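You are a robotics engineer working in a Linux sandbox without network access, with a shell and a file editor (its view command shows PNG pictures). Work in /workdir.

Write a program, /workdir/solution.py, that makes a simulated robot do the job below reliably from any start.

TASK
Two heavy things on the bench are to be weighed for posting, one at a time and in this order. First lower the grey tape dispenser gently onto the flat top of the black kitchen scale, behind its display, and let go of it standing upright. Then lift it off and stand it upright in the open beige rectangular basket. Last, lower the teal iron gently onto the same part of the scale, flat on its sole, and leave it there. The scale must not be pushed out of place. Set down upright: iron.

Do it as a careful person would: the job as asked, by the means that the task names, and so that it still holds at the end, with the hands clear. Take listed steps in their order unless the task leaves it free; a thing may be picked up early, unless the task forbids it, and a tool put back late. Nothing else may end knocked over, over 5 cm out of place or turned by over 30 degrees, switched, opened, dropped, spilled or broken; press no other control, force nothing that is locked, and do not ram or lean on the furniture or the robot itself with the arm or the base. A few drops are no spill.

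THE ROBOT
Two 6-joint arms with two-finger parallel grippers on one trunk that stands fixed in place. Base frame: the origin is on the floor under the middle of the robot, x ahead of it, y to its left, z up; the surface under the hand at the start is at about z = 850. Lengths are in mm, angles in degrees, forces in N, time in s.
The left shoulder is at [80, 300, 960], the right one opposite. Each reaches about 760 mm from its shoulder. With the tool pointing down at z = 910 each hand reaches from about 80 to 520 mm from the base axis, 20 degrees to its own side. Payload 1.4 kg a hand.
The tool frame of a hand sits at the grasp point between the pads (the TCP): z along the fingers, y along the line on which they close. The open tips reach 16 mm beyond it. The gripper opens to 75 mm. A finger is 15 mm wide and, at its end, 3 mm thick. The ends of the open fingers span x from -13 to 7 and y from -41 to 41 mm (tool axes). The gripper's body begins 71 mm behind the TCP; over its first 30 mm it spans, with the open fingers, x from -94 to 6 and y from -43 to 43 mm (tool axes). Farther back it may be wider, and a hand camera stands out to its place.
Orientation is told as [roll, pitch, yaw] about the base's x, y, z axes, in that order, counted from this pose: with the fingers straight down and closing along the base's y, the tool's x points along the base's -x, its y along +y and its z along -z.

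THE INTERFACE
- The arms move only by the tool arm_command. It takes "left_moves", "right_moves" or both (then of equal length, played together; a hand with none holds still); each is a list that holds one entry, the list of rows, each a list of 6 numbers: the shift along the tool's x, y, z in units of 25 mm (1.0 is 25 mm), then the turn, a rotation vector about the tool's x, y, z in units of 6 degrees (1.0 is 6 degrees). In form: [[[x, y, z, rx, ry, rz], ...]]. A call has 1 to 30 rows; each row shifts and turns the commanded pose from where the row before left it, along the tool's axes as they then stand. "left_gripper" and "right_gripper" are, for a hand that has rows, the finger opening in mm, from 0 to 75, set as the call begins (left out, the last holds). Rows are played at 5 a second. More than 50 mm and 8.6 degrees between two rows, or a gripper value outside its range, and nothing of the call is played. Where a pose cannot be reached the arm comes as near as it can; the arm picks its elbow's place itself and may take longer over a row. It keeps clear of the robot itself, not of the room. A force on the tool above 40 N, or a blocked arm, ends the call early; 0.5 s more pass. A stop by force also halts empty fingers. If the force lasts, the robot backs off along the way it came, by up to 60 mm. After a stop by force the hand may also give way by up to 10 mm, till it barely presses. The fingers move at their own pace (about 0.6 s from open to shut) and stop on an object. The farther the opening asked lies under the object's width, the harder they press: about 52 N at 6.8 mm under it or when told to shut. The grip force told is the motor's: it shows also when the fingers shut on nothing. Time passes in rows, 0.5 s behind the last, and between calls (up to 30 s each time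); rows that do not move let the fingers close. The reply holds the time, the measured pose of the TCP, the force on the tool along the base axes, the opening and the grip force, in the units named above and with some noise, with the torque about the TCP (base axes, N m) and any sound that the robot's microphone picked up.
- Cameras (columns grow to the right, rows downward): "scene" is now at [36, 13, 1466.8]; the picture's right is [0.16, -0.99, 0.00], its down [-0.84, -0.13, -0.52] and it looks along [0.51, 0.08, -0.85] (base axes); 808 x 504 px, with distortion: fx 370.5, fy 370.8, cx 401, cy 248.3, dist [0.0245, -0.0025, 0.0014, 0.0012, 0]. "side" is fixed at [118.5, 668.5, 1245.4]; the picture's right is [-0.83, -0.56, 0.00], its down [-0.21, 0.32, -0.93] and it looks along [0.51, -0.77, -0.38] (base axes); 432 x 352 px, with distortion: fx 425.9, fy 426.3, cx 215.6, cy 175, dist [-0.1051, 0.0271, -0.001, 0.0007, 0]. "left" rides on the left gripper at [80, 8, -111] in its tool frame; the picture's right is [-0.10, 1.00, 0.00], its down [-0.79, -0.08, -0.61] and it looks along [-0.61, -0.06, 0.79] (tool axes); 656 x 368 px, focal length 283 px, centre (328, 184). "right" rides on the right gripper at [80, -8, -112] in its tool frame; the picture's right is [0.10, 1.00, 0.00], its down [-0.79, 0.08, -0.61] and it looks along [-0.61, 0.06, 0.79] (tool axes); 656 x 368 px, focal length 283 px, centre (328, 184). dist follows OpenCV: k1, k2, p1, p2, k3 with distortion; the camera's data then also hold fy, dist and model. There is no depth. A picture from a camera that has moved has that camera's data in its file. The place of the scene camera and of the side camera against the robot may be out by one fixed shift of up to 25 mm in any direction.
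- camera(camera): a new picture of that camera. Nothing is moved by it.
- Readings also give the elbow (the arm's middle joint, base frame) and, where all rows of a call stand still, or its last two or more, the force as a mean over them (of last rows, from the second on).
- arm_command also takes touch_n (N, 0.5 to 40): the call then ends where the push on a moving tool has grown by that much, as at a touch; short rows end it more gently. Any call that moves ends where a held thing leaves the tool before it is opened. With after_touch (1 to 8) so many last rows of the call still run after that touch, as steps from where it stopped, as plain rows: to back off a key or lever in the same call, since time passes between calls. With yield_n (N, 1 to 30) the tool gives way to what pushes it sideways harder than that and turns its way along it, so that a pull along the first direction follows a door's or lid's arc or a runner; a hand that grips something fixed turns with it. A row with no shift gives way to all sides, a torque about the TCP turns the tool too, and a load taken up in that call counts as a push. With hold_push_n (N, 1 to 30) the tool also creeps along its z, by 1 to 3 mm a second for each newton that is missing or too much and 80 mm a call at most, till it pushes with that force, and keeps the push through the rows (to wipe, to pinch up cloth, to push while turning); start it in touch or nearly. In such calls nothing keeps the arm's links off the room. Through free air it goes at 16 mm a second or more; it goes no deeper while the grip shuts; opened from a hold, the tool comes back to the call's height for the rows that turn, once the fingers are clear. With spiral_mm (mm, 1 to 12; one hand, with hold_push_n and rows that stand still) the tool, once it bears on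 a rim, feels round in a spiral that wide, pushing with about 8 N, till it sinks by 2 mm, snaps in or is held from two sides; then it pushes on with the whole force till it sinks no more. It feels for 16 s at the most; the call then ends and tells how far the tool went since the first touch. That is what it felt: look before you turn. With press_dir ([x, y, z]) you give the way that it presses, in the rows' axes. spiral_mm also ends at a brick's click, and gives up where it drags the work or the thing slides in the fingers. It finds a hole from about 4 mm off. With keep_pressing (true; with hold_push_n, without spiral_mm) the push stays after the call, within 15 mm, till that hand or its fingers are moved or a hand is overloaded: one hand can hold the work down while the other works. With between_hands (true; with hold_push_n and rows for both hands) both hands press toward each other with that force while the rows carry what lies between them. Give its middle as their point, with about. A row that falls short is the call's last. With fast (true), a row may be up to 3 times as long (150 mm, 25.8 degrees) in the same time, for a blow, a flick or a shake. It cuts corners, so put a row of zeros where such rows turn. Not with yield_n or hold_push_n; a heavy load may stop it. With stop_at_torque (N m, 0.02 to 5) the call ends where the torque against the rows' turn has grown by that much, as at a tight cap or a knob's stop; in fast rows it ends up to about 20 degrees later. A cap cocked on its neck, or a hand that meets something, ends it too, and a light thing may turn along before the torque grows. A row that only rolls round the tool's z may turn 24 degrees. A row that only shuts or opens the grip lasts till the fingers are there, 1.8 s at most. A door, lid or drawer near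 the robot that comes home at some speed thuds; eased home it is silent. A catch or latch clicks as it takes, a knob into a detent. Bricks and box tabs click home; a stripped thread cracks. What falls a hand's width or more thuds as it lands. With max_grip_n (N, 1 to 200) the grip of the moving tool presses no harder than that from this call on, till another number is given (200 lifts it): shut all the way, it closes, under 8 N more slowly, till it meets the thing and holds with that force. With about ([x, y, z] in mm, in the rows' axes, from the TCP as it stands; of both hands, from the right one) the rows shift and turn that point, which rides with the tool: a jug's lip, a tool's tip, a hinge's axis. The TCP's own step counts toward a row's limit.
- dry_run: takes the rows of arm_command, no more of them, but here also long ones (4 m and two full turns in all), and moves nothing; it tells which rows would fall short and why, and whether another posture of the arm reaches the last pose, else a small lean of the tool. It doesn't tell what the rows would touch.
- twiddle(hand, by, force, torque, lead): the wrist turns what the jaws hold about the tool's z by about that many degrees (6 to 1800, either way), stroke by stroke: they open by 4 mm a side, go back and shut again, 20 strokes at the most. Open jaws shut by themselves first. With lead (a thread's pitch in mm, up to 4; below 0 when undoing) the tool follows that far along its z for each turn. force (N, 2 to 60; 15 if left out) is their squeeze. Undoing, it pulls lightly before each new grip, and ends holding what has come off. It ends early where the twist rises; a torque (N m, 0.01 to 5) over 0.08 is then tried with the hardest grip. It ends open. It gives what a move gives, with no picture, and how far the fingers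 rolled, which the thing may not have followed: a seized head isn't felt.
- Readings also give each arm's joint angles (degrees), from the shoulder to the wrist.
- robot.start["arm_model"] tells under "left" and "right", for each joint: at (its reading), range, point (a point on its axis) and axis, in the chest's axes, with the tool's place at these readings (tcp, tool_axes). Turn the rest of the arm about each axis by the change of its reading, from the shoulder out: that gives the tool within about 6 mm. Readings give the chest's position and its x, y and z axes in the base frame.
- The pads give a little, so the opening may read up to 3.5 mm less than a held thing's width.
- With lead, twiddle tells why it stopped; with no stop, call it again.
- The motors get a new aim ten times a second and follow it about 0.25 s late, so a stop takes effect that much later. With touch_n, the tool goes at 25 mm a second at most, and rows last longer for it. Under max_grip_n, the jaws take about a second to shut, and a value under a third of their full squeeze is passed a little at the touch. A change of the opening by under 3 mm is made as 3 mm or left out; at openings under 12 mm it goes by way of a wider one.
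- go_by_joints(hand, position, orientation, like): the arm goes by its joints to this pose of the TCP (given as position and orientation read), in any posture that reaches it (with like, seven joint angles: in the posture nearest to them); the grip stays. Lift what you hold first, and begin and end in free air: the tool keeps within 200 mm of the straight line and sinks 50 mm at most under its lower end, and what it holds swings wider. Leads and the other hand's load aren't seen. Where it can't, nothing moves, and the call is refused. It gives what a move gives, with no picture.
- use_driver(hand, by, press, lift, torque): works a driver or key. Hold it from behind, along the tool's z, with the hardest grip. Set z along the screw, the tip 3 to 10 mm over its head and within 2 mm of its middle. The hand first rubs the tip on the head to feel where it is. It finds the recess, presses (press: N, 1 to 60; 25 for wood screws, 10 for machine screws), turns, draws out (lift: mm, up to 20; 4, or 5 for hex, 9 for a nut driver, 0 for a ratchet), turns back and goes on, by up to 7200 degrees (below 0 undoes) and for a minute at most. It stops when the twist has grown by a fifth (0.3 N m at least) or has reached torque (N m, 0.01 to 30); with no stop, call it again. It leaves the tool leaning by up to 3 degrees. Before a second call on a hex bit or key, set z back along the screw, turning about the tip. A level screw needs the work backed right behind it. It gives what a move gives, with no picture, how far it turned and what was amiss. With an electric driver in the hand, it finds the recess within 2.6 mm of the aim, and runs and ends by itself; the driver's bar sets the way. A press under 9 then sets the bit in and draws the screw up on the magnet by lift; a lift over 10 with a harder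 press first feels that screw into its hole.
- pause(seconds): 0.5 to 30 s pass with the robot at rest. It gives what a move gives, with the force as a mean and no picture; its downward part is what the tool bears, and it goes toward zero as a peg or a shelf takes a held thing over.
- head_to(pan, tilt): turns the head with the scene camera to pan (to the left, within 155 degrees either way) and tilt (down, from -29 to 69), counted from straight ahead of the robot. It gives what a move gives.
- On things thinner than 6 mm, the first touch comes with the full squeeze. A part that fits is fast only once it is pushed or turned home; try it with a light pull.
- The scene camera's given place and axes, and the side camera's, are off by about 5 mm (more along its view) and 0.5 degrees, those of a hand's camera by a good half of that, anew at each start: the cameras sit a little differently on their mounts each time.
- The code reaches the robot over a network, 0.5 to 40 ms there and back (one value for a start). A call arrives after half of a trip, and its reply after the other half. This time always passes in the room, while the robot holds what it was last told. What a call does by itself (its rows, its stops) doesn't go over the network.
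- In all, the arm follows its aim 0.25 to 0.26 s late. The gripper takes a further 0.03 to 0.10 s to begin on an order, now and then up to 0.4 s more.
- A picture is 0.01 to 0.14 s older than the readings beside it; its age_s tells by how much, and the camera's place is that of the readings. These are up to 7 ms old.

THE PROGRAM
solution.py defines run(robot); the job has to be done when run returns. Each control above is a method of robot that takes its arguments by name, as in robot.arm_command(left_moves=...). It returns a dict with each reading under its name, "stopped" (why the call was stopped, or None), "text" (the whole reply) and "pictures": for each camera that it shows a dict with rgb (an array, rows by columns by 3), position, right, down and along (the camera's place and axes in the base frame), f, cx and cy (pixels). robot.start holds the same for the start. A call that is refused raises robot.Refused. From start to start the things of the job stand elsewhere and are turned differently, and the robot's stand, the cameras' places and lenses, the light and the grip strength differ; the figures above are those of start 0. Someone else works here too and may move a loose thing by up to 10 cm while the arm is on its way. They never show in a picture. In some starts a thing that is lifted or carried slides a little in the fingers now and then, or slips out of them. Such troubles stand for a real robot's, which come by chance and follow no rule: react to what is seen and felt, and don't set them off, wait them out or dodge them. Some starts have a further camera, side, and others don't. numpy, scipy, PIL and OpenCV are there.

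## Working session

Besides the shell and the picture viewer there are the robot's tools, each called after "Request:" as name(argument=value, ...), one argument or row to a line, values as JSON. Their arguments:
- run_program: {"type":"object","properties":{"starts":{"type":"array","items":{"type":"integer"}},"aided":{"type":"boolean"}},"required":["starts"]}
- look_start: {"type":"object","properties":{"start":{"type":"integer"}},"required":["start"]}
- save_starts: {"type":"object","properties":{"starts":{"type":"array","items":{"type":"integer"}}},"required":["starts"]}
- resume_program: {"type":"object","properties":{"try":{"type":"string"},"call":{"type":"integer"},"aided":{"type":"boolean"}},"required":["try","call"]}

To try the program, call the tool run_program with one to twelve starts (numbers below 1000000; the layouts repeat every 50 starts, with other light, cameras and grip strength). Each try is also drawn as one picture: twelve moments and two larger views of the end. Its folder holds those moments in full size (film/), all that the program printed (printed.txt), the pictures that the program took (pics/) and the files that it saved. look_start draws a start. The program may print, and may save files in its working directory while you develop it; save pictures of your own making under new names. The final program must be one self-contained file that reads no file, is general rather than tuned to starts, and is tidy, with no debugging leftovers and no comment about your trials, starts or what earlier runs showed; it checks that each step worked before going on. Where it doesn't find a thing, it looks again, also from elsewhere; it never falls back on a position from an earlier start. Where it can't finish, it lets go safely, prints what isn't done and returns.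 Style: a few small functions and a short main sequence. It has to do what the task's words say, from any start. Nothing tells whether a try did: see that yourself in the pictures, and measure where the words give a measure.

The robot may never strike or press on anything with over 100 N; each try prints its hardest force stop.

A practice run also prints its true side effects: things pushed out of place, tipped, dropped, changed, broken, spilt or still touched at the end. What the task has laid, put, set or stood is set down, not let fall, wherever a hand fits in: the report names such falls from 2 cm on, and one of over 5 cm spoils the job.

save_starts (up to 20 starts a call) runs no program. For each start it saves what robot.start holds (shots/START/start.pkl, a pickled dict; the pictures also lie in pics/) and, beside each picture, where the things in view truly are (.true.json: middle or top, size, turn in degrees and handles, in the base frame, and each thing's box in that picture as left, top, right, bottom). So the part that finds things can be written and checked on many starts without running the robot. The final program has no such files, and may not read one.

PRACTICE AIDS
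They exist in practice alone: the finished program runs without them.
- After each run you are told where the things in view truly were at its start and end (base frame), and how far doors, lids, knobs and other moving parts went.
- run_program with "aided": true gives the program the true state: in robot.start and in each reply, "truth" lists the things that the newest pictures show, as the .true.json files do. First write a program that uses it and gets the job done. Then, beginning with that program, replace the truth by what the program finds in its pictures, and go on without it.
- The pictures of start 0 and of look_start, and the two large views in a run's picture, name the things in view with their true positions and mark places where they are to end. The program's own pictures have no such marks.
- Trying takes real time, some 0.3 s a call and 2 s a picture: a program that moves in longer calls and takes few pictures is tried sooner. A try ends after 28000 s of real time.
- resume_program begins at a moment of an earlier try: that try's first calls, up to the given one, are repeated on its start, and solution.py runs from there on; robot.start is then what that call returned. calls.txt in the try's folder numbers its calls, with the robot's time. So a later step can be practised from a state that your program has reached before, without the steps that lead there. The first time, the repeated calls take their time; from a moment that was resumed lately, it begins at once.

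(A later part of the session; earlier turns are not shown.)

```bash
cd /workdir && cat src/plan.py src/see.py
```

```text
from room import *
# ---------------------------------------------------------------- planning


def dispenser_grips():
    """Tool poses in the dispenser's frame, and their risks: the shallower a grip, the less it forgives a slide."""
    cutter_side = [(2, 22, tilt, .02) for tilt in range(-30, 41, 10)] + [(8, 25, 47, .03), (16, 31, 53, .07), (26, 38, 58, .16)]
    roll_side = ([(10, 23, tilt, .02) for tilt in range(-30, 41, 10)]
                 + [(16, 27, 47, .03), (22, 32, 53, .07), (30, 38, 57, .14), (34, 43, 60, .26), (34, 67, 66, .5)])
    x, z, tilt, risk, flip = np.array([(*g, 0) for g in cutter_side] + [(*g, 180) for g in roll_side]).T
    return shift(x, 0, z) @ turn('z', flip) @ turn('y', -tilt) @ DOWN, risk


def iron_grips():
    """Tool poses round the handle, right over the iron's weight and a little past the handle's axis."""
    roll, pitch, flip = grid(np.arange(-49, 50, 7), np.arange(-48, 49, 8), [0, 180])
    G = shift(14, 0, 129) @ turn('x', roll) @ turn('y', pitch) @ turn('z', flip) @ DOWN @ shift(x=6, z=6)
    own = np.minimum(clearance(apply(G, GRIPPER_BODY), {'iron': np.eye(4)}), clearance(apply(G, OPEN_FINGERS), {'iron': np.eye(4)}))
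    return G, peril(own, 4) + .1 * (roll / 45) ** 2 + .05 * (pitch / 45) ** 2


LOW_CARRY, HIGH_CARRY = 44, RIM + 16
GRIPS = {'dispenser': dispenser_grips(), 'iron': iron_grips()}


def scale_spots(name, places):
    """Poses on the middle of the pan, clear of the display and of the other things."""
    spots = places['scale'] @ standing(PAN_MIDDLE, 0, PAN, np.arange(0, 360, 5))
    others = dict(without(places, name, 'scale'), display=places['scale'])
    lengthwise = (inv(places['scale']) @ spots)[:, 0, 0] ** 2
    return spots, peril(clearance(apply(spots @ shift(z=12), FOOTPRINTS[name]), others), 4) + .3 * lengthwise * (name == 'iron')


def basket_spots(name, places):
    """Poses on the basket's floor, clear of its walls; a thing that has fallen in is set down again where it stands."""
    if stands_on('basket', name, places):
        return places[name][None], np.zeros(1)
    x, y, yaw = grid(np.arange(-16, 17, 4), np.arange(-42, 43, 6), np.arange(0, 360, 6))
    spots = standing(x, y, FLOOR, yaw)
    spare = (BASKET_INSIDE - np.abs(apply(spots, FOOTPRINTS[name])[..., :2])).min((1, 2))
    return places['basket'] @ spots[spare > 2], peril(spare[spare > 2] + 1, 4)


def bench_spots(name, places):
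    """Poses near the present one, turned any way, no nearer to the bench's edge than it or the scale."""
    T = places[name]
    x, y, yaw = grid([0, 35, 70], [-30, 0, 30], np.arange(0, 360, 10))
    spots = standing(T[0, 3] + x, T[1, 3] + y, BENCH, yaw)
    feet = apply(spots @ shift(z=9), FOOTPRINTS[name])
    edge = min(apply(T, FOOTPRINTS[name])[:, 0].min(), places['scale'][0, 3] - 150)
    return spots, peril(clearance(feet, without(places, name)), 8) + peril(feet[..., 0].min(1) - edge + 12, 4) + np.hypot(x, y) / 5000


SPOTS = {'scale': scale_spots, 'basket': basket_spots, None: bench_spots}


def lifted(side, T, height, leans=(0,)):
    """The tool poses T raised by `height`, with the fingers lifted by the least of `leans` that brings them well into reach."""
    options = np.array([shift(z=height + .7 * lean) @ T @ turn('y', -lean) for lean in leans])
    best = np.minimum(ease(side, options), 5).argmax(0)
    return np.take_along_axis(options, best[None, ..., None, None], 0)[0]


def spot_risks(side, name, grips, spots, places, support):
    """Risk of each grip (rows) at each spot (columns), also just above it."""
    T = spots @ grips[:, None]
    above = lifted(side, T, BENCH + LOW_CARRY - spots[:, 2, 3])
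    if support == 'basket':
        above = lifted(side, T, BENCH + HIGH_CARRY - spots[:, 2, 3], (0, 4, 8))
    return hand_risk(side, T, without(places, name), support == 'scale') + peril(ease(side, above) + 2, 3)


def between(A, B, share):
    """Upright poses on the way from A to B."""
    place = A[:3, 3] + np.array(share)[..., None] * (B[..., :3, 3] - A[:3, 3])
    return standing(*place.T, yaw_of(A) + share * wrap(yaw_of(B) - yaw_of(A)))


def best_route(side, name, places, stops):
    """Total risk, and the grip and the spot for the first leg, of the safest way through `stops` with a new grip at each."""
    grips, grip_risk = GRIPS[name]
    arrive = None
    for support, spots, spot_risk in reversed(stops):
        risks = spot_risks(side, name, grips, spots, places, support)
        onward = 0 if arrive is None else (risks + arrive.min(1, keepdims=True)).min(0)
        arrive = risks + spot_risk + onward + grip_risk[:, None]
    total = arrive + spot_risks(side, name, grips, places[name][None], places, support_at(places[name], places))
    total += np.abs(wrap(yaw_of(spots) - yaw_of(places[name]))) / 3000
    for share in (.25, .5, .75):
        total += peril(ease(side, shift(z=30) @ between(places[name], spots, share) @ grips[:, None]) + 6, 3)
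    g, s = np.unravel_index(total.argmin(), total.shape)
    return total[g, s], grips[g], spots[s]


def standoff(side, T, back, places):
    """A pose about `back` mm behind T, looking at it, that the arm reaches with room to spare."""
    lean, swing, nearer = grid(np.arange(-32, 41, 8), [0, -15, 15, -30, 30] if back > 100 else [0], [0, .15, .3])
    poses = shift(*T[:3, 3]) @ turn('z', swing) @ shift(*-T[:3, 3]) @ T @ turn('y', -lean) @ shift(z=back * (nearer - 1))
    points = apply(poses, HAND_POINTS)
    room = np.minimum(clearance(points, places), points[..., 2].min(-1) - BENCH)
    return poses[np.argmin(peril(ease(side, poses), 3) + peril(room, 9) + (abs(lean) + 2 * abs(swing)) / 250 + nearer / 2)]


def carry_way(side, name, grip, begin, end, places):
    """Tool poses that take a thing from over `begin` to over `end`: upright, and no higher than what it has to pass."""
    level = between(begin, end, np.linspace(0, 1, 13))
    level[:, 2, 3] = BENCH
    heights = np.arange(LOW_CARRY, 240, 4)
    room = clearance(apply(shift(z=heights)[:, None] @ level, np.vstack([FOOTPRINTS[name], apply(grip, HAND_POINTS)])), places)
    ends = [LOW_CARRY if np.isin(ground(name, T, places), (0, PAN)).all() else HIGH_CARRY for T in (begin, end)]
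    margin = min(12, *(room[np.searchsorted(heights, z), i] - 3 for z, i in zip(ends, (0, -1))))
    z = heights[(room > margin).argmax(0)] + 4
    z[[0, -1]] = ends
    return lifted(side, shift(z=ndimage.maximum_filter1d(z, 3)) @ level @ grip, 0, range(0, 15, 2))


def basket_entry(side, grip, spot):
    """Tool poses that dip the near end of the dispenser into the basket first, and then the far end."""
    height, pitch, ahead = np.array([(12, 10, 6), (-8, 10, 6), (-10, 10, -2), (-24, 4, -2)]).T
    far = np.sign(grip[0, 2])
    poses = spot @ shift(far * (ahead - 75), 0, RIM - FLOOR + height) @ turn('y', -far * pitch) @ shift(far * 75) @ grip
    return lifted(side, poses, 0, range(0, 7, 2))
from plan import *
# ---------------------------------------------------------------- seeing

# log(red/green), log(green/blue) and log brightness against those of the bench top; then their spreads
COLOURS = {'wood': (0, 0, 0, .04, .09, .45), 'shade': (.05, .1, -.8, .07, .2, .4),
           'beige': (-.09, -.13, -.05, .035, .075, .4), 'tape': (-.2, -.11, .1, .045, .09, .4), 'olive': (-.15, .12, -.15, .04, .11, .4),
           'grey': (-.28, -.52, -.2, .06, .09, .33), 'black': (-.24, -.48, -1.35, .11, .22, .33),
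           'white': (-.27, -.5, .5, .06, .08, .25), 'teal': (-.65, -.5, 0, .14, .08, .4),
           'deep': (-1.6, -.55, -.7, .35, .12, .5), 'yellow': (-.12, .95, 0, .08, .35, .4), 'pink': (.35, -.8, .3, .15, .15, .4)}


def colour_chances(log, close_up, woods):
    """For each colour of a part, a map of the chance that a pixel shows it; `woods` gathers this camera's views of the bench's colour."""
    hue = np.dstack([log[..., 0] - log[..., 1], log[..., 1] - log[..., 2], log.mean(2)])
    wood = (np.abs(hue[..., 0] - .33) < .17) & (np.abs(hue[..., 1] - .65) < .33) & (hue[..., 2] > 3.9)
    woods.append(np.median(hue[wood], 0) if wood.mean() > .03 else np.float32([.28, .5, 4.7]))
    hue -= np.r_[np.median(woods, 0)[:2], woods[-1][2]]
    like = {name: (1 + (((hue - np.float32(c[:3])) / np.float32(c[3:])) ** 2).sum(2) / 6) ** -4.5 / float(np.prod(c[3:])) ** .5
            for name, c in COLOURS.items()}
    total = sum(like.values())
    p = {name: value / total for name, value in like.items()}
    return dict(p, display=p['white'] + p['grey'] + p['teal'], grey=p['grey'] + p['white'] + .8 * close_up * p['black'],
                handle=p['grey'] + p['white'], beige=p['beige'] + p['tape'], tape=p['tape'] + p['olive'], plate=p['black'] + close_up * p['grey'], finger=1 / (1 + np.exp(5 * (hue[..., 2] + .75))))


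class View:
    """An undistorted picture with its camera's pose; `hidden` marks pixels that tell nothing."""

    def __init__(self, picture, woods=None):
        self.focal = np.array([picture['f'], picture.get('fy', picture['f'])], float)
        self.centre = np.array([picture['cx'], picture['cy']], float)
        self.rgb = np.ascontiguousarray(picture['rgb'])
        if 'dist' in picture:
            matrix = np.vstack([np.c_[np.diag(self.focal), self.centre], [0, 0, 1]])
            self.rgb = cv2.undistort(self.rgb, matrix, np.array(picture['dist'], float))
        axes = np.array([picture['right'], picture['down'], picture['along']]).T
        self.told = self.pose = frame(picture['position'], Rotation.from_matrix(axes).as_rotvec())
        self.log = np.log(cv2.GaussianBlur(self.rgb.astype(np.float32), (0, 0), 0.7) + 6)
        self.chance = colour_chances(self.log, 'dist' not in picture, [] if woods is None else woods)
        self.hidden = np.zeros(self.rgb.shape[:2], np.uint8)

    def pixels(self, camera_points):
        return camera_points[..., :2] / np.maximum(camera_points[..., 2:], 1) * self.focal + self.centre

    def project(self, points):
        return self.pixels(apply(inv(self.pose), points))

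    def rays(self, pixels):
        return np.c_[(pixels - self.centre) / self.focal, np.ones(len(pixels))]

    def hide(self, parts, T, margin):
        for part in parts:
            points = apply(inv(self.pose) @ T, part.points)
            if points[:, 2].max() > 8:
                hull = cv2.convexHull(self.pixels(points).clip(-9999, 9999).astype(np.int32))
                cv2.fillConvexPoly(self.hidden, hull, 1)
                cv2.polylines(self.hidden, [hull], True, 1, 2 * margin)


def sample(image, pixels, outside=0):
    u, v = (pixels[..., i].astype(np.float32) for i in (0, 1))
    return cv2.remap(image, u, v, cv2.INTER_LINEAR, borderValue=outside)


def first_hits(view, parts, T, pixels):
    """Index of the part that each pixel shows, -1 for none."""
    camera = inv(T) @ view.pose
    rays = view.rays(pixels) @ camera[:3, :3].T
    depth, index = np.full(len(rays), np.inf), np.full(len(rays), -1)
    for i, part in enumerate(parts):
        slope = rays @ part.planes[:, :3].T
        t = -(part.planes @ camera[:, 3]) / np.where(slope == 0, 1e-9, slope)
        enter, leave = np.where(slope < 0, t, 0).max(1), np.where(slope >= 0, t, np.inf).min(1)
        hit = (enter < leave) & (enter > 0) & (enter < depth)
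        depth[hit], index[hit] = enter[hit], i
    return index


def outline(view, parts, T):
    """Points (camera frame) where a colour of the thing ends, their normals in the picture, and that colour."""
    points, normals, owner = [np.zeros((0, 3))], [np.zeros((0, 2))], [np.zeros(0, int)]
    for i, part in enumerate(parts):
        corners = apply(inv(view.pose) @ T, part.points)
        if corners[:, 2].min() < 8:
            continue
        a = corners[cv2.convexHull(view.pixels(corners).astype(np.float32), returnPoints=False)[:, 0]]
        b = np.roll(a, -1, 0)
        side = view.pixels(b) - view.pixels(a)
        length = np.linalg.norm(side, axis=1) + 1e-9
        ends = np.r_[0, np.cumsum(length)]
        along = np.arange(1.2, ends[-1], 2.5)
        k = np.searchsorted(ends, along) - 1
        t = ((along - ends[k]) / length[k])[:, None]
        t = t * a[k, 2:] / (t * a[k, 2:] + (1 - t) * b[k, 2:])
        points.append(a[k] * (1 - t) + b[k] * t)
        normals.append((side / length[:, None])[k, ::-1] * [1, -1])
        owner.append(np.full(len(k), i))
    points, normals, owner = map(np.concatenate, (points, normals, owner))
    pixels = view.pixels(points)
    keep = ((pixels > 3) & (pixels < np.array(view.hidden.shape[::-1]) - 4)).all(1)
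    keep[keep] = view.hidden[tuple(pixels[keep, ::-1].round().astype(int).T)] == 0
    points, normals, owner, pixels = points[keep], normals[keep], owner[keep], pixels[keep]
    colours = np.array([part.colour for part in parts] + [''])
    keep = first_hits(view, parts, T, pixels - .5 * normals) == owner
    keep &= colours[first_hits(view, parts, T, pixels + .8 * normals)] != colours[owner]
    return points[keep], normals[keep], colours[owner[keep]]


def seek_edges(view, points, normals, colours, reach):
    """For each outline point the offset (pixels) to the place where its colour is seen to end, and a weight."""
    steps = np.arange(-2.5 * reach - 3, 2.5 * reach + 3.01, .5)
    pixels = view.pixels(points)[:, None] + steps[:, None] * normals[:, None]
    profile = np.zeros(pixels.shape[:2], np.float32)
    for colour in set(colours):
        profile[colours == colour] = sample(view.chance[colour], pixels[colours == colour])
    taps = np.arange(-4, 5) if reach < 3 else np.arange(-6, 7)
    kernel = -np.sign(taps) * (1 - np.abs(taps) / (taps[-1] + 1.5))
    kernel /= kernel.clip(0).sum()
    drop = ndimage.correlate1d(profile, kernel, axis=1, mode='nearest').clip(0)
    inside = ndimage.correlate1d(profile, kernel.clip(0), axis=1, mode='nearest')
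    change = np.linalg.norm(ndimage.correlate1d(sample(view.log, pixels), kernel, axis=1, mode='nearest'), axis=2)
    like = np.maximum(drop, .8 * inside * change / (change + .25)) ** 4
    if reach < 2:
        contrast = np.linalg.norm(np.gradient(sample(view.rgb.astype(np.float32), pixels), axis=1), axis=2)
        like = np.sqrt(like * like.max(1, keepdims=True)) * (contrast / (contrast.max(1, keepdims=True) + 2)) ** 4
    like = like * (sample(view.hidden, pixels, 1) == 0) * np.exp(-.5 * (steps / reach) ** 2)
    peak = like * (np.abs(steps - steps[like.argmax(1), None]) < 2.1)
    return (peak * steps).sum(1) / (peak.sum(1) + 1e-9), like.max(1) / (like.max(1) + .03)


def fit(view, parts, T, doubt, start=None):
    """Move the pose T, whose covariance is `doubt`, till the outline lies on the seen edges.

    Returns the pose, its covariance, the share of the outline that matches, and the number of outline points."""
    change = np.zeros(6) if start is None else offset(start, T)
    reach = None
    while True:
        found = displaced(T, change)
        points, normals, colours = outline(view, parts, found)
        if len(points) < 12:
            return found, doubt, 0.0, len(points)
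        scaled = normals * view.focal / points[:, 2:]
        push = np.c_[scaled, -(scaled * points[:, :2]).sum(1) / points[:, 2]] @ view.pose[:3, :3].T
        J = np.c_[push, np.cross(apply(view.pose, points) - found[:3, 3], push)]
        reach = np.clip(1.5 * np.sqrt((J @ doubt * J).sum(1).mean()), 3, 20 if start is None else 6) if reach is None else .7 * reach
        offsets, weights = seek_edges(view, points, normals, colours, max(reach, 1.5))
        step = np.zeros(6)
        for _ in range(6):
            w = weights / (1 + ((offsets - J @ step) / (.6 * max(reach, 1.5))) ** 2) / (1.5 * max(reach, 2)) ** 2
            left = inv(J.T @ (J * w[:, None]) + inv(doubt))
            step = left @ (J.T @ (w * offsets) - inv(doubt) @ change)
        change = change + step
        if reach < 1.2:
            return displaced(T, change), left, float(np.mean(weights * (np.abs(offsets - J @ step) < 1.5))), len(points)


def slide(view, parts, T, radius, stiff_height=1e4):
    """Slide the thing over its level by up to `radius` mm to where its colours fit best.

    Returns that pose, and the pixels that speak for it less those against it as a share of its area."""
    corners = apply(T, np.concatenate([part.points for part in parts]))
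    middle = corners.mean(0)
    depth = apply(inv(view.pose), [middle])[0, 2]
    size = np.array(view.hidden.shape[::-1])
    low, high = (f(view.project(corners), 0).clip(-size // 4, size + size // 4) for f in (np.min, np.max))
    if depth < 30 or (high - low).min() < 4:
        return T, 0.0
    stride = max(1.0, np.sqrt((high - low).prod()) / 36)
    low, high = low - 4 * stride, high + 4 * stride
    extra = int(min(radius * view.focal[0] / depth, size[1]) / stride)
    cells = np.mgrid[-extra:(high - low)[1] // stride + 1 + extra, -extra:(high - low)[0] // stride + 1 + extra]
    pixels = low + stride * np.dstack(cells[::-1])
    inner = pixels[extra:pixels.shape[0] - extra, extra:pixels.shape[1] - extra]
    colours = np.array([part.colour for part in parts] + [''])
    shown = colours[first_hits(view, parts, T, inner.reshape(-1, 2))].reshape(inner.shape[:2])
    chance = {colour: sample(view.chance[colour], pixels) for colour in set(colours) - {'', 'handle'}}
    own, clear = np.minimum(sum(chance.values()), 1), sample(view.hidden, pixels, 1) == 0
    votes = sum(cv2.matchTemplate((p + 1.2 * own - 1) * clear, np.float32(shown == colour), cv2.TM_CCORR)
                for colour, p in chance.items())
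    around = ndimage.binary_dilation(shown != '', iterations=4) & (shown == '')
    votes -= cv2.matchTemplate(1.5 * own * clear, np.float32(around), cv2.TM_CCORR)
    offset = (np.array(np.unravel_index(votes.argmax(), votes.shape))[::-1] - extra) * stride
    ray = view.pose[:3, :3] @ view.rays(view.project([middle]) + offset)[0]
    weighted = ray * [1, 1, stiff_height]
    moved = view.pose[:3, 3] + ray * (weighted @ (middle - view.pose[:3, 3])) / (weighted @ ray) - middle
    area = np.float32(np.isin(shown, list(chance)))
    seen = cv2.matchTemplate(np.float32(clear), area, cv2.TM_CCORR).ravel()[votes.argmax()]
    return shift(*moved) @ T, float(votes.max() / max(1, seen, area.sum() / 2))


def likely_places(view, parts, count=4):
    """Places over the bench where the thing's two main colours gather."""
    xs, ys = np.arange(250, 930, 6.0), np.arange(-650, 500, 6.0)
    x, y = grid(xs, ys)
    pixels = view.project(np.c_[x, y, np.full(len(x), BENCH + 30)]).reshape(len(xs), len(ys), 2)
    amount = 1
    for colour in list(dict.fromkeys(part.colour for part in parts if part.colour != 'handle'))[:2]:
        chance = ndimage.grey_opening(sample(view.chance[colour], pixels) * (sample(view.hidden, pixels, 1) == 0), 2)
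        amount = amount * (ndimage.gaussian_filter(chance, 5) - ndimage.gaussian_filter(chance, 16)).clip(0)
    peaks = np.flatnonzero(amount == ndimage.maximum_filter(amount, 15))
    return [(x[k], y[k]) for k in peaks[np.argsort(-amount.ravel()[peaks])][:count]]


def rate(view, parts, T, doubt):
    """Fit a thing near T; returns the pose, and a score from its outline and its colours."""
    T, _, matched, count = fit(view, parts, T, doubt)
    return T, (slide(view, parts, T, 0)[1] + matched) * min(1, count / 60)


def rest_doubt(T):
    """Covariance of a pose at rest that is only roughly known."""
    return spread((5, 5, 3), (3, 3, 8)) if lean_of(T) > 2 else spread((5, 5, .1), (.1, .1, 8))


def search(view, name, places):
    """Look for a thing all over the bench; returns the pose that fits best."""
    parts, results = SHAPES[name], []
    spots = likely_places(view, parts)
    for heading in range(0, 360, 40):
        guesses = [standing(x, y, BENCH + 6, heading + more) for x, y in spots for more in (0, 10, 20, 30)]
        T, _ = max((slide(view, parts, T, 50) for T in guesses), key=lambda found: found[1])
        T = slide(view, parts, resting(name, T, places), 25)[0]
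        results.append(rate(view, parts, T, rest_doubt(T)))
    return max(results, key=lambda found: found[1])[0]
```

```bash
cd /workdir && cat src/track.py src/arm.py
```

```text
from see import *
# ---------------------------------------------------------------- keeping track

JOINT_DOUBT = np.diag(np.radians([.6, .9, .5, 1.2, 1.0, 2.0]) ** 2)
JOINT_PLAY = np.diag(np.radians([.12, .2, .2, .5, .5, .7]) ** 2)
ERROR_DOUBTS = {'scene camera': spread(13, .6), 'left camera': spread((1.6, 2, 3), .3), 'right camera': spread((1.6, 2, 3), .3),
                'left': JOINT_DOUBT, 'right': JOINT_DOUBT}


class Tracker:
    """A Kalman filter over the poses of the things, the errors of the cameras' mounts and those of the arms' joints."""

    def __init__(self):
        self.places = {}
        self.errors = {key: np.zeros(6) for key in ERROR_DOUBTS}
        self.slots = {key: slice(6 * i, 6 * i + 6) for i, key in enumerate([*ERROR_DOUBTS, *SHAPES])}
        self.doubt = block_diag(*ERROR_DOUBTS.values(), np.zeros((6 * len(SHAPES),) * 2))

    def loosen(self, key, doubt):
        self.doubt[self.slots[key], self.slots[key]] += doubt

    def put(self, name, T, doubt):
        self.places[name] = T
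        self.doubt[self.slots[name]] = self.doubt[:, self.slots[name]] = 0
        self.loosen(name, doubt)

    def true_tool(self, side, q):
        return tool_at(side, q + np.degrees(self.errors[side]))

    def correct(self, view):
        """Give the view the pose that its camera is believed to have."""
        view.pose = view.told @ frame(*np.split(self.errors[view.camera + ' camera'], 2))
        if view.camera in BASES:
            view.pose = self.true_tool(view.camera, view.joints) @ inv(tool_at(view.camera, view.joints)) @ view.pose

    def mask(self, view, name):
        """Hide what is in front of a thing: the robot, and the nearer parts of the other things."""
        self.correct(view)
        view.hidden = view.robot_mask.copy()

        def distance(T, part):
            return np.linalg.norm(apply(T, part.points).mean(0) - view.pose[:3, 3])
        own = np.inf if name == 'scale' or name not in self.places else distance(self.places[name], SOLIDS[name][0])
        for other, T in without(self.places, name, 'scale').items():
            view.hide([p for p in (SOLIDS if other == 'basket' else SHAPES)[other] if distance(T, p) < own], T, 3)

    def sensitivity(self, view, T, name):
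        """How the seen pose T of a thing (or of the fingers, with no name) depends on the filter's state."""
        H = np.zeros((6, len(self.doubt)))
        H[:, self.slots[view.camera + ' camera']] = -lever(view.pose, T) @ block_diag(view.pose[:3, :3], view.pose[:3, :3])
        if name:
            H[:, self.slots[name]] = np.eye(6)
        if name and view.camera in BASES:
            H[:, self.slots[view.camera]] = -lever(tool_at(view.camera, view.joints), T) @ jacobian(view.camera, view.joints)
        return H

    def weigh(self, view, parts, T, name):
        """Fit a thing near its believed pose T and, if it is there, learn from that.

        Returns the share of its outline that matches: 0 if it is not there, None if too little of it is in view."""
        H = self.sensitivity(view, T, name)
        ray = np.r_[T[:3, 3] - view.pose[:3, 3], 0, 0, 0]
        doubt = H @ self.doubt @ H.T + spread(.003 * np.linalg.norm(ray) + .4, .6) + np.outer(ray, ray) * .007 ** 2
        starts = [None] + ([slide(view, parts, T, 45, 1)[0]] if np.trace(doubt[:3, :3]) > 12 ** 2 else [])
        found, left, matched, count = max((fit(view, parts, T, doubt, start) for start in starts), key=lambda result: result[2])
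        change = offset(found, T)
        self.debug = (name, matched, count, change, change @ inv(doubt) @ change, found)  # DEBUG
        if count < 25:
            return None
        if matched < .25 or change @ inv(doubt) @ change > 30:
            return 0.0
        gain = self.doubt @ H.T @ inv(doubt)
        self.doubt -= gain @ (doubt - left) @ gain.T
        for key in self.errors:
            self.errors[key] += gain[self.slots[key]] @ change
        for key in self.places:
            self.places[key] = displaced(self.places[key], gain[self.slots[key]] @ change)
        return matched

    def observe(self, view, name):
        self.mask(view, name)
        return self.weigh(view, SHAPES[name], self.places[name], name)

    def observe_fingers(self, view, opening):
        """The fingertips' place in the picture tells how the hand's camera sits."""
        self.correct(view)
        view.hidden = np.zeros_like(view.robot_mask)
        view.hidden[205:] = 1
        return self.weigh(view, fingertip_parts(opening), self.true_tool(view.camera, view.joints), None)

    def observe_held(self, view, name, grip):
        """How a thing sits in the hand, which it may have slid down in since it had the pose `grip` in the thing's frame."""
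        self.correct(view)
        view.hidden = view.robot_mask.copy()
        tool = self.true_tool(view.camera, view.joints)
        ride = lever(tool, tool @ inv(grip))
        fits = [fit(view, SHAPES[name], shift(z=-drop) @ tool @ inv(grip), ride @ spread(3.5, 3) @ ride.T) for drop in range(0, 37, 9)]
        scores = [matched * (count > 25) - .01 * i for i, (_, _, matched, count) in enumerate(fits)]
        T = fits[np.argmax(scores)][0] if max(scores) > .2 else tool @ inv(grip)
        self.debug = (name, max(scores), fits[np.argmax(scores)][3], offset(T, tool @ inv(grip)), np.argmax(scores), T)  # DEBUG
        self.put(name, T, 0)
        return inv(T) @ tool

    def rivals(self, name, T):
        """Poses that are easily mistaken for T: further along the thing's length, or on and off an edge that is near."""
        along = [resting(name, T @ shift(x), self.places) for x in (-90, -60, -30, 30, 60, 90)]
        around = [resting(name, T @ turn('z', a) @ shift(10) @ turn('z', -a), self.places) for a in range(0, 360, 45)]
        return along + [S for S in around if gap(S, T)[1] > 5]

    def review(self, view, name, guesses, unsure):
        """Change over to one of the guesses if it fits clearly better than the believed pose. Returns the best score."""
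        self.mask(view, name)
        rated = [rate(view, SHAPES[name], T, rest_doubt(T) + unsure) for T in [self.places[name], *guesses]]
        (held, least), (T, score) = rated[0], max(rated, key=lambda found: found[1])
        changed = score > max(least + .12, .45) and max(np.array(gap(T, held)) / (10, 5)) > 1
        self.reviewed = (name, round(least, 2), round(score, 2), changed, np.round(gap(T, held)))  # DEBUG
        if changed:
            self.put(name, T, 9 * rest_doubt(T))
        return score

    def find(self, view, name):
        """Look for a thing in a scene picture, near its last place and everywhere else; returns whether it was found."""
        known = name in self.places
        if known:
            self.loosen(name, spread((4, 4, 0), (0, 0, 3)))
            if name not in FOOTPRINTS and (self.observe(view, name) or 0) > .33:
                return True
        self.correct(view)
        view.hidden = view.robot_mask.copy()
        T, before = search(view, name, self.places), dict(self.places)
        if not known:
            self.put(name, T, 36 * rest_doubt(T))
        guesses = [T, *self.rivals(name, T), *self.rivals(name, self.places[name])] if name in FOOTPRINTS else [T]
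        if self.review(view, name, guesses, spread((3, 3, .5), 0)) < .6:
            self.places.clear()
            self.places.update(before)
            return False
        self.observe(view, name)
        self.loosen(name, spread((9, 9, 0), (0, 0, 4)) * (name == 'basket'))
        return True
from track import *
# ---------------------------------------------------------------- moving an arm

STIFFNESS = np.array([80, 80, 80, 10, 10, 10]) * 1000.0
FRICTION, FRICTION_PER_MM = np.array([.2, .1, .25, .38, .35, .3]), np.array([0, .0015, .0004, 0, 0, 0])
AIM_LOW = np.maximum(JOINT_LOW, [-999, -999, ELBOW_BEND + 6, -999, -999, -999])
NO_LOAD = np.zeros(4)


class Trouble(Exception):
    """A step did not work; the message says how."""


def tool_reading(reply, side):
    angles = Rotation.from_euler('xyz', reply[side + '_orientation'], degrees=True)
    return frame(reply[side + '_position'], angles.as_rotvec()) @ DOWN


def paced(poses, step):
    """The poses for each row of each call that goes through `poses`, starting and ending softly, by about `step` mm a row."""
    gaps = np.array([gap(A, B) for A, B in zip(poses, poses[1:])])
    marks = np.r_[0, np.cumsum((gaps / (step, 1 + step / 7)).max(1) + 1e-6)]
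    calls = int(marks[-1] / 17) + 1
    time = np.linspace(0, 1, int(1.4 * marks[-1] / calls) + 6)[1:]
    shares = np.r_[time - np.sin(2 * np.pi * time) / (2 * np.pi), 1]
    indices = np.interp((np.arange(calls)[:, None] + shares) * marks[-1] / calls, marks, np.arange(len(poses))) - 1e-9
    return [[blend(poses[int(i)], poses[int(i) + 1], i % 1) for i in call] for call in indices]


class Arm:
    """An arm with soft joints. Its rows lead the wanted pose by what load and friction will take away."""

    def __init__(self, robot, side, tracker):
        self.robot, self.side, self.tracker = robot, side, tracker
        self.read(robot.start)
        self.aim = tool_at(side, self.joints)
        self.mount = inv(self.aim) @ View(robot.start['pictures'][side]).told
        self.load, self.slack, self.grip, self.woods = NO_LOAD, 0, None, []

    def read(self, reply):
        self.joints = joints_for(self.side, tool_reading(reply, self.side))[0]
        self.opening, self.posture = reply[self.side + '_width'], list(reply[self.side + '_joint angles'])
        return reply['stopped']

    @property
    def holding(self):
        return self.grip is not None and self.opening > 10

    @property
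    def pose(self):
        """Where the tool is believed to be."""
        return self.tracker.true_tool(self.side, self.joints)

    def sag(self, q, load):
        """Degrees that each joint gives under a load: a weight (N) and its moment arm times that weight (tool axes)."""
        moment = np.cross(tool_at(self.side, q)[:3, :3] @ load[1:], (0, 0, 1))
        return np.degrees(jacobian(self.side, q).T @ np.r_[0, 0, load[0], moment] / STIFFNESS)

    def command(self, aims, **options):
        rows = []
        for aim in aims:
            origin, pieces = self.aim, int(max(np.array(gap(self.aim, aim)) / (49, 8.4))) + 1
            for piece in range(1, pieces + 1):
                step = inv(self.aim) @ blend(origin, aim, piece / pieces)
                rows.append(np.r_[step[:3, 3] / 25, np.degrees(rotvec(step)) / 6].tolist())
                self.aim = self.aim @ step
        for first in range(0, len(rows), 30):
            stopped = self.read(self.robot.arm_command(**{self.side + '_moves': [rows[first:first + 30]]}, **options))
            if stopped:
                self.load = self.load * (self.holding and 'left the tool' not in stopped)
                self.go_by_joints(tool_at(self.side, self.joints + self.sag(self.joints, self.load)), like=self.posture)
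                raise Trouble(stopped)

    def follow(self, poses, load):
        """One row for each wanted pose, while the load changes over to `load`; a last row eases the joints off their friction."""
        last = self.joints
        lead = joints_for(self.side, self.aim)[0] + self.slack - last - self.sag(last, self.load)
        aims = []
        for share, T in zip(np.arange(1, len(poses) + 1) / len(poses), poses):
            q = joints_for(self.side, reachable(self.side, T))[0] - np.degrees(self.tracker.errors[self.side])
            friction = FRICTION + FRICTION_PER_MM * np.hypot(*(T[:2, 3] - BASES[self.side][:2]))
            lead = np.clip(lead + 3 * (q - last), np.minimum(lead, -friction), np.maximum(lead, friction))
            aims.append(q + lead + self.sag(q, self.load + share * (load - self.load)))
            last = q
        self.load, self.slack = load, .8 * np.clip(lead, -1.4 * friction, 1.4 * friction)
        self.command([tool_at(self.side, np.clip(aim, AIM_LOW, JOINT_HIGH)) for aim in aims + [aims[-1] - self.slack]])

    def move(self, *poses, step):
        for call in paced([self.pose, *poses], step):
            self.follow(call, self.load)

    def reach(self, *poses, step):
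        """Move, and make up for what the arm falls behind."""
        self.move(*poses, step=step)
        for _ in range(2):
            if max(np.array(gap(self.pose, poses[-1])) / (1.5, 1)) > 1:
                self.move(poses[-1], step=step)

    def bear(self, load, rows):
        """Take up a load, or hand it over to a support, without moving."""
        self.follow([self.pose] * rows, load)

    def relax(self):
        """Stop pushing on whatever the tool touches."""
        self.load, self.slack = NO_LOAD, 0
        self.command([blend(self.aim, tool_at(self.side, self.joints), share) for share in (.3, .7, 1)])

    def fingers(self, opening):
        self.command([self.aim] * 3, **{self.side + '_gripper': opening})

    def travel(self, T):
        """Take the empty hand to T by its joints, in an arc over the things on the bench."""
        begin, end = joints_for(self.side, self.pose)[0], joints_for(self.side, T)[0]
        shares = np.linspace(0, 1, 13)[1:, None]
        ways = [np.array([tool_at(self.side, q) for q in begin + shares * (end - begin) - np.sin(np.pi * shares).clip(0) ** .7 * [0, lift, 0, 0, 0, 0]])
                for lift in (0, 8, 16, 24, 32)]
        room = [min(45, clearance(apply(way[:-1], HAND_POINTS), self.tracker.places).min()) for way in ways]
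        self.move(*ways[int(np.argmax(room))], step=40)

    def go_by_joints(self, T, **options):
        """Also makes sure of the commanded pose, which the rows only change."""
        angles = Rotation.from_matrix((T @ DOWN)[:3, :3]).as_euler('xyz', degrees=True)
        self.aim, self.slack = T, 0
        self.read(self.robot.go_by_joints(hand=self.side, position=T[:3, 3].tolist(), orientation=angles.tolist(), **options))

    def look(self):
        """A picture from the hand's camera, with the fingers masked."""
        view = View(self.robot.camera(camera=self.side)['pictures'][self.side], self.woods)
        self.joints = view.joints = joints_for(self.side, view.told @ inv(self.mount))[0]
        view.camera = self.side
        view.hide(finger_parts(self.opening), view.told @ inv(self.mount), 8)
        view.robot_mask = view.hidden.copy()
        self.tracker.loosen(self.side, JOINT_PLAY)
        return view

    def parts(self):
        """The arm's shape in the base frame."""
        frames = link_frames(self.side, self.joints)
        links = [ball(A[:3, 3], 55) + ball(B[:3, 3], 48) for A, B in zip(frames[1:4], frames[2:5])]
        hand = np.vstack([apply(self.pose, GRIPPER_BODY), ball(frames[4][:3, 3], 45)])
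        return [Part('', points) for points in links + [hand] + [apply(self.pose, part.points) for part in finger_parts(self.opening)]]
```

```bash
cd /workdir && cat src/job.py src/wrap.py
```

```text
from arm import *
# ---------------------------------------------------------------- the job

PARKING = {side: standing(250, 520 * sign, 1080, 50 * sign) @ turn('y', -20) @ DOWN for side, sign in (('left', 1), ('right', -1))}
HEAD_POSES = ((-5, 50), (15, 42), (-28, 55))
STEPS = (('dispenser', ['scale', 'basket']), ('dispenser', ['basket']), ('iron', ['scale']))


def park(arm):
    """Rise straight out from between the things, and go aside."""
    height = arm.pose[2, 3]
    if height < 1050:
        arm.move(*(lifted(arm.side, arm.pose, z - height, range(0, 41, 5)) for z in (max(height, 1000), 1050)), step=20)
    arm.travel(PARKING[arm.side])
    arm.go_by_joints(PARKING[arm.side])


def examine(arm, name):
    """Look with the empty hand; the things around the named one show how the hand truly stands."""
    view, tracker = arm.look(), arm.tracker
    tracker.observe_fingers(view, arm.opening)
    seen = {other: tracker.observe(view, other) for other in without(tracker.places, name)}
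    before, score = tracker.places[name], 1
    if name in FOOTPRINTS and not stands_on('basket', name, tracker.places):
        score = tracker.review(view, name, tracker.rivals(name, before), spread(3, 1.5))
        print('      review', tracker.reviewed) if tracker.reviewed[3] or score < .7 else 0  # DEBUG
    moved = gap(tracker.places[name], before)[0] > 20 or score < 0
    matched = tracker.observe(view, name) or (stands_on('basket', name, tracker.places) and seen.get('basket'))
    note('examine ' + name, tracker, arm, view)  # DEBUG
    if moved or not matched:
        raise Trouble(f'the {name} is not where it was')


def check_hold(arm, name):
    """Look at how the thing sits in the hand; returns how well each of the other things was seen at its place."""
    if not arm.holding:
        raise Trouble(f'the {name} is not in the hand')
    view, tracker = arm.look(), arm.tracker
    before = arm.grip  # DEBUG
    if name == 'dispenser':
        arm.grip = tracker.observe_held(view, name, arm.grip)
    debug = tracker.debug  # DEBUG
    tracker.put(name, arm.pose @ inv(arm.grip), 0)
    seen = {other: tracker.observe(view, other) for other in without(tracker.places, name)}
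    tracker.put(name, arm.pose @ inv(arm.grip), 0)
    tracker.debug = debug  # DEBUG
    note('held ' + name, tracker, arm, view, before, seen=seen)  # DEBUG
    return seen


def take(arm, name, grip):
    """Close in on a thing, looking twice, and grip it; returns where it stood."""
    places = arm.tracker.places
    arm.travel(standoff(arm.side, places[name] @ grip, 130, places))
    examine(arm, name)
    arm.move(standoff(arm.side, places[name] @ grip, 60, places), step=20)
    examine(arm, name)
    origin = places[name]
    arm.reach(origin @ grip @ shift(z=-25), origin @ grip, step=10)
    arm.grip = inv(origin) @ arm.pose
    arm.fingers(0)
    check_hold(arm, name)
    return origin


def lift(arm, name, T):
    """Take up the weight of the held thing and raise the tool to T."""
    weight, centre = WEIGHTS[name]
    arm.bear(weight * np.r_[1, apply(inv(arm.grip), [centre])[0]], 4)
    arm.move(T, step=12)
    check_hold(arm, name)


def carry(arm, head, name, support, spot):
    """Lift the held thing, take it over a spot of the support, and make sure that the support is still there."""
    places = arm.tracker.places

    def way():
        return carry_way(arm.side, name, arm.grip, places[name], place_of(support, places) @ spot, without(places, name))
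    lift(arm, name, way()[0])
    poses = way()
    if support == 'basket':
        poses[-1] = basket_entry(arm.side, arm.grip, places[support] @ spot)[0]
    arm.move(*poses, step=25)
    note('over', arm.tracker, arm, goal=poses[-1])  # DEBUG
    if not check_hold(arm, name).get(support, True) and arm.tracker.observe(head.look(), support) == 0:
        raise Trouble(f'the {support} is not where it was')


def enter_basket(arm, name, spot):
    """Bring the held thing down past the rim; if it comes down on the rim, lift it, look and try again."""
    for _ in range(3):
        way = basket_entry(arm.side, arm.grip, arm.tracker.places['basket'] @ spot)
        arm.reach(way[0], step=8)
        note('above', arm.tracker, arm, goal=way[0])  # DEBUG
        arm.move(*way[1:], step=7)
        note('in', arm.tracker, arm, goal=way[-1])  # DEBUG
        if arm.pose[2, 3] < way[-1][2, 3] + 8:
            return
        arm.move(way[0], step=8)
        check_hold(arm, name)
    raise Trouble(f'the {name} does not go into the basket')


def lower(arm, T):
    """Lower the tool through the pose T till something stops it, and hand the weight over."""
    for depth in range(6, 120, 8):
        arm.move(shift(z=-depth) @ T, step=4)
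        if arm.pose[2, 3] > T[2, 3] - depth + 3:
            break
    note('touch', arm.tracker, arm, goal=T)  # DEBUG
    arm.bear(NO_LOAD, 10)
    note('borne', arm.tracker, arm, goal=T)  # DEBUG


def deliver(arm, head, name, support, spot):
    """Stand the held thing on a spot of the support (or of the bench)."""
    if support == 'basket' and stands_on(support, name, arm.tracker.places):
        lift(arm, name, shift(z=15) @ arm.pose)
    else:
        carry(arm, head, name, support, spot)
        if support == 'basket':
            enter_basket(arm, name, spot)
    T = place_of(support, arm.tracker.places) @ spot @ arm.grip
    arm.reach(shift(z=10) @ T, step=10)
    note('near', arm.tracker, arm, goal=shift(z=10) @ T)  # DEBUG
    lower(arm, T)
    if not arm.holding:
        raise Trouble(f'the {name} is not in the hand')


def let_go(arm, name):
    """Open the hand, draw it back and park it."""
    tracker = arm.tracker
    arm.relax()
    if arm.grip is not None:
        left = arm.pose @ inv(arm.grip)
        left = resting(name, left, tracker.places)
        tracker.put(name, left, rest_doubt(left))
    note('relaxed', tracker, arm, goal=arm.pose)  # DEBUG
    arm.grip = None
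    arm.fingers(75)
    T = arm.pose
    arm.move(shift(z=6) @ T @ shift(z=-20), shift(z=15) @ standoff(arm.side, T, 60, tracker.places), standoff(arm.side, T, 130, tracker.places), step=15)
    park(arm)


def move_thing(arm, head, name, grip, support, spot):
    """Take a thing to a spot of the support, or back to where it was if that fails; returns whether it got there."""
    places = arm.tracker.places
    goals = [(support, inv(place_of(support, places)) @ spot)]
    try:
        origin = take(arm, name, grip)
        source = support_at(origin, places)
        back = (source, inv(place_of(source, places)) @ origin)
        try:
            deliver(arm, head, name, *goals[0])
        except Trouble:
            check_hold(arm, name) if arm.holding else None
            if arm.holding and (arm.load.any() or RIM in ground(name, places[name], places)):
                deliver(arm, head, name, *back)
            raise
        return True
    except Trouble as trouble:
        print(f'Trouble: {trouble}.')
        if arm.holding:
            lower(arm, arm.pose)
        return False
    finally:
        let_go(arm, name)


def plan_leg(arms, name, supports):
    """The arm, the grip, the support and the spot for the next move; a thing that stands awkwardly is first turned on the bench."""
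    places = arms['left'].tracker.places

    def route(side, *supports):
        return best_route(side, name, places, [(support, *SPOTS[support](name, places)) for support in supports])
    risk, grip, spot, side = min(((*route(side, *supports), side) for side in arms), key=lambda plan: plan[0])
    arm = arms[side]
    if risk > 1.2 and name == 'dispenser' and not support_at(places[name], places):
        detour = min(((*route(side, None, *supports), side) for side in arms), key=lambda plan: plan[0])
        if detour[0] < risk - .3:
            print('PLAN turn', round(risk, 2), round(detour[0], 2), detour[1][:3, 3], round(180 - lean_of(detour[1])))  # DEBUG
            return arms[detour[3]], detour[1], None, detour[2]
    if supports[0] == 'basket':
        for back in (200, 130):
            arm.travel(standoff(side, shift(z=20) @ spot @ grip, back, places))
            examine(arm, 'basket')
        risk, grip, spot = route(side, *supports)
    local = inv(places[supports[0]]) @ spot  # DEBUG
    print('PLAN', side, name, supports, round(risk, 2), grip[:3, 3], round(180 - lean_of(grip)), 'spot', local[:2, 3], round(yaw_of(local)))  # DEBUG
    return arm, grip, supports[0], spot


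def stands_well(name, support, places):
    local = inv(places[support]) @ places[name]
    return stands_on(support, name, places) and (support == 'basket' or np.hypot(local[0, 3] - PAN_MIDDLE, local[1, 3]) < 25)


def bring(arms, head, name, supports):
    """Stand a thing on the first of the supports, so that it can go on to the others."""
    for _ in range(10):
        try:
            arm, grip, support, spot = plan_leg(arms, name, supports)
            arrived = move_thing(arm, head, name, grip, support, spot) and support == supports[0]
        except Trouble as trouble:
            print(f'Trouble: {trouble}.')
            arrived = False
            for arm in arms.values():
                park(arm)
        head.survey(['scale', 'basket', name])
        if arrived and stands_well(name, supports[0], head.tracker.places):
            return
    raise Trouble(f'the {name} could not be stood on the {supports[0]}')


class Head:
    """The scene camera."""

    def __init__(self, robot, tracker, arms):
        self.robot, self.tracker, self.arms = robot, tracker, arms

    def look(self):
        """A picture with the arms masked."""
        view = View(self.robot.camera(camera='scene')['pictures']['scene'])
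        view.camera = 'scene'
        self.tracker.correct(view)
        view.hide([part for arm in self.arms.values() for part in arm.parts()], np.eye(4), 5)
        view.robot_mask = view.hidden.copy()
        return view

    def survey(self, names):
        """Find the things anew, turning the head for those that are not found."""
        for pan, tilt in HEAD_POSES:
            self.robot.head_to(pan=pan, tilt=tilt)
            view = self.look()
            names = [name for name in names if not self.tracker.find(view, name)]
            note('survey', self.tracker)  # DEBUG
            if not names:
                return
        raise Trouble(f'the {names[0]} was not found')


def run(robot):
    tracker = Tracker()
    arms = {side: Arm(robot, side, tracker) for side in BASES}
    head = Head(robot, tracker, arms)
    for arm in arms.values():
        park(arm)
    head.survey(['scale', 'basket', 'iron', 'dispenser'])
    for name, supports in STEPS:
        bring(arms, head, name, supports)


# ---- development wrapper
import sys, pickle, traceback
np.set_printoptions(precision=1, suppress=True, linewidth=220)
_NM = {'scale': 'kitchen scale', 'iron': 'iron', 'dispenser': 'tape dispenser', 'basket': 'scrap basket'}
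class _Spy:
    def __init__(s, robot):
        s.robot = robot; s.start = robot.start; s.Refused = robot.Refused; s.log = []; s.truth = {}; s.t = 0; s.keep(robot.start)
    def keep(s, r):
        s.log.append(r); s.t = r.get('t', s.t); s.truth.update({t['name']: t for t in r.get('truth', []) if 'centre' in t})
        odd = [(k, v) for k, v in r.items() if 'sound' in k or 'hear' in k or 'reach' in k or 'micro' in k]
        if r.get('stopped') or odd: print('   !!', s.t, r.get('stopped'), odd)
        return r
    def __getattr__(s, name):
        def call(**kw):
            r = getattr(s.robot, name)(**kw); r['call'] = (name, kw); return s.keep(r)
        return call
def _true(name):
    t = _spy.truth.get(_NM[name])
    return t and standing(t['centre'][0], t['centre'][1], t['foot_top_z'][0], t['yaw'] + 90 * (name == 'scale'))
def note(label, tracker, arm=None, view=None, grip=None, goal=None, seen=None):
    o = f'{len(_spy.log) - 1:3d} {_spy.t:5.1f} {label:18s}'
    _spy.log[-1].setdefault('notes', []).append((label, {k: v.copy() for k, v in tracker.places.items()}, view and view.pose, arm and arm.pose))
    if view is not None: d = tracker.debug; o += f' m{d[1]:.2f} n{d[2]:3d} x{d[4]:4.1f} d{d[3][:3]}'
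    if grip is not None:
        g = inv(tracker.places[label.split()[1]]) @ arm.pose; o += f' w{arm.opening:.0f} grip{g[:3, 3]} rot{np.degrees(rotvec(g @ inv(grip)))}'
    if seen is not None: o += ' seen ' + ' '.join(f'{k[:2]}{v:.1f}' for k, v in seen.items() if v is not None)
    if goal is not None: e = offset(arm.pose, goal); o += f' off{e[:3]} {np.degrees(e[3:])}'
    for n in (tracker.places if view is not None or arm is None else []):
        T = _true(n)
        if T is not None and (n in label or arm is None or n == 'scale'):
            o += f' |{n[:2]}{(tracker.places[n] - T)[:3, 3].round().astype(int)}{wrap(yaw_of(tracker.places[n]) - yaw_of(T), 180):.0f}'
            if arm is None and _spy.truth[_NM[n]]['tilt'] + lean_of(tracker.places[n]) > 2: o += f' LEAN{lean_of(tracker.places[n]):.0f}/{_spy.truth[_NM[n]]["tilt"]}'
            if n in label: o += f' z{T[2, 3]:.0f} t{_spy.truth[_NM[n]]["tilt"]}'
    S = _true('scale')
    if S is not None:
        _spy.scale0 = getattr(_spy, 'scale0') if 'scale0' in vars(_spy) else S
        d = gap(S, _spy.scale0)
        if d[0] > 1.5 or d[1] > 1.5: o += f' SCALE{d[0]:.0f}/{d[1]:.0f}'; _spy.scale0 = S
    print(o)
_run = run
def run(robot):
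    global _spy
    sys.stdout = open('out.txt', 'w', buffering=1); _spy = _Spy(robot)
    try: _run(_spy)
    except Exception: traceback.print_exc(file=sys.stdout)
    finally: print('END', _spy.t); pickle.dump(_spy.log, open('log.pkl', 'wb'))
```

```bash
cd /workdir && cat t4.py o.sh vw.py lg.py; ls runs | tail -30; ls runs/020_start0 | head
```

```text
# replay of the scene surveys from the logs
import sys,time; sys.path.insert(0,'src')
from dev import *
from multiprocessing import Pool
def job(a):
    run,ks=a
    log=pickle.load(open(run+'/log.pkl','rb')); truth={}; out=[]; t=Tracker()
    for k,r in enumerate(log):
        truth.update({t['name']:t for t in r.get('truth',[]) if 'centre' in t})
        if k==0 or 'scene' not in r.get('pictures',{}) or (ks and k not in ks) or not r.get('notes'): continue
        v=View(r['pictures']['scene']); v.camera='scene'; v.robot_mask=v.hidden.copy(); o=f'{run[5:]:12s}{k:4d}'; t0=time.time()
        for n in ('scale','basket','iron','dispenser'):
            f=t.find(v,n)
            if n in FOOTPRINTS:
                d=(inv(t.places['scale'])@t.places[n]-inv(tpose(truth[NM['scale']]))@tpose(truth[NM[n]]))[:2,3] if f else None
                o+=f' | {n[:4]} {t.reviewed[1]:5.2f} {t.reviewed[2]:4.2f} {"C" if t.reviewed[3] else " "} '+(f'e{np.linalg.norm(d):2.0f} yaw{wrap(yaw_of(t.places[n])-truth[NM[n]]["yaw"]):3.0f} lean{lean_of(t.places[n]):2.0f}/{truth[NM[n]]["tilt"]}' if f else 'NOT FOUND')
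        out.append(o+f' {time.time()-t0:.0f}s')
    return out
if __name__=='__main__':
    with Pool(2) as P:
        for out in P.map(job,[(r,[int(k) for k in a.split(':')[1].split(',')] if ':' in a else None) for a in sys.argv[1:] for r in sorted(glob.glob('runs/'+a.split(':')[0]+'*'))],1): print('\n'.join(out))
# short view of a run's log: o.sh RUN [exclude pattern]
for d in runs/$1*; do echo "== $d"; grep -v -E "${2:-NOTHING}" $d/out.txt | sed -E 's/\|sc\[[^|]*//; s/\|ba\[[^|S]*//; s/ +/ /g; s/\[ /[/g; s/stopped in row/row/; s/; the commanded pose.*//; s/dispenser/D/g; s/ x ?[0-9.]+ d\[[^]]*\]//; s/\. / /g; s/\.\]/]/g' | cut -c1-150; done
import sys; sys.path.insert(0,'src')
from dev import *
run=glob.glob('runs/'+sys.argv[1]+'*')[0]; ks=[int(k) for k in sys.argv[2].split(',')]; mode=sys.argv[3] if len(sys.argv)>3 else ''
log=pickle.load(open(run+'/log.pkl','rb')); ims=[]
for k in ks:
    r=log[k]; c,p=list(r['pictures'].items())[0]; v=View(p); img=v.rgb.copy()
    for label,places,pose,tool in r.get('notes',[])[-1:]:
        if pose is not None: v.pose=pose
        if mode!='raw':
            for n,T in places.items(): draw(v,SHAPES[n],T,img)
    ims.append(img)
    if mode in v.chance: ims.append(np.dstack([(v.chance[mode].clip(0,1)*255).astype(np.uint8)]*3))
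save(ims,'tmp/v.png',2,1.0 if len(ims)<=4 else .75,[k for k in ks for _ in range(len(ims)//len(ks))])
import sys; sys.path.insert(0,'src')
from dev import *
run,a,b=sys.argv[1],int(sys.argv[2]),int(sys.argv[3]); name=NM[sys.argv[4]] if len(sys.argv)>4 else 'tape dispenser'; h='right' if name=='iron' else 'left'
log=pickle.load(open(glob.glob('runs/'+run+'*')[0]+'/log.pkl','rb'))
for k in range(a,b+1):
    r=log[k]; t=[t for t in r.get('truth',[]) if t['name']==name and 'centre' in t]; c=r['call']
    o=f"{k:3d} {c[0][:6]} "+(f"rows{len(c[1][h+'_moves'][0]):3d}" if h+'_moves' in c[1] else '       ')
    if 't' in r: o+=f" t{r['t']:6.1f} {r[h+'_position']} {r[h+'_orientation']} w{r[h+'_width']} g{r[h+'_gripper_force']} Fz{r[h+'_ft_force'][2]}"
    if t: t=t[0]; o+=f" | {[int(x) for x in t['centre']]} y{t['yaw']:.0f} t{t['tilt']} z{t['foot_top_z'][0]:.0f}"
    print(o,'STOP' if r.get('stopped') else '')
011_start11
011_start17
012_start11
013_start10
013_start13
013_start15
013_start3
013_start5
013_start8
014_start16
014_start3
014_start55
014_start62
014_start68
014_start7
015_start3
016_start16
016_start55
016_start62
016_start68
017_start10
018_start8
019_start19
020_start0
020_start3
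020_start58
021_start8
022_start8
023_start3
024_start3
calls.txt
film
film.png
log.pkl
out.txt
pics
printed.txt
solution.py
```

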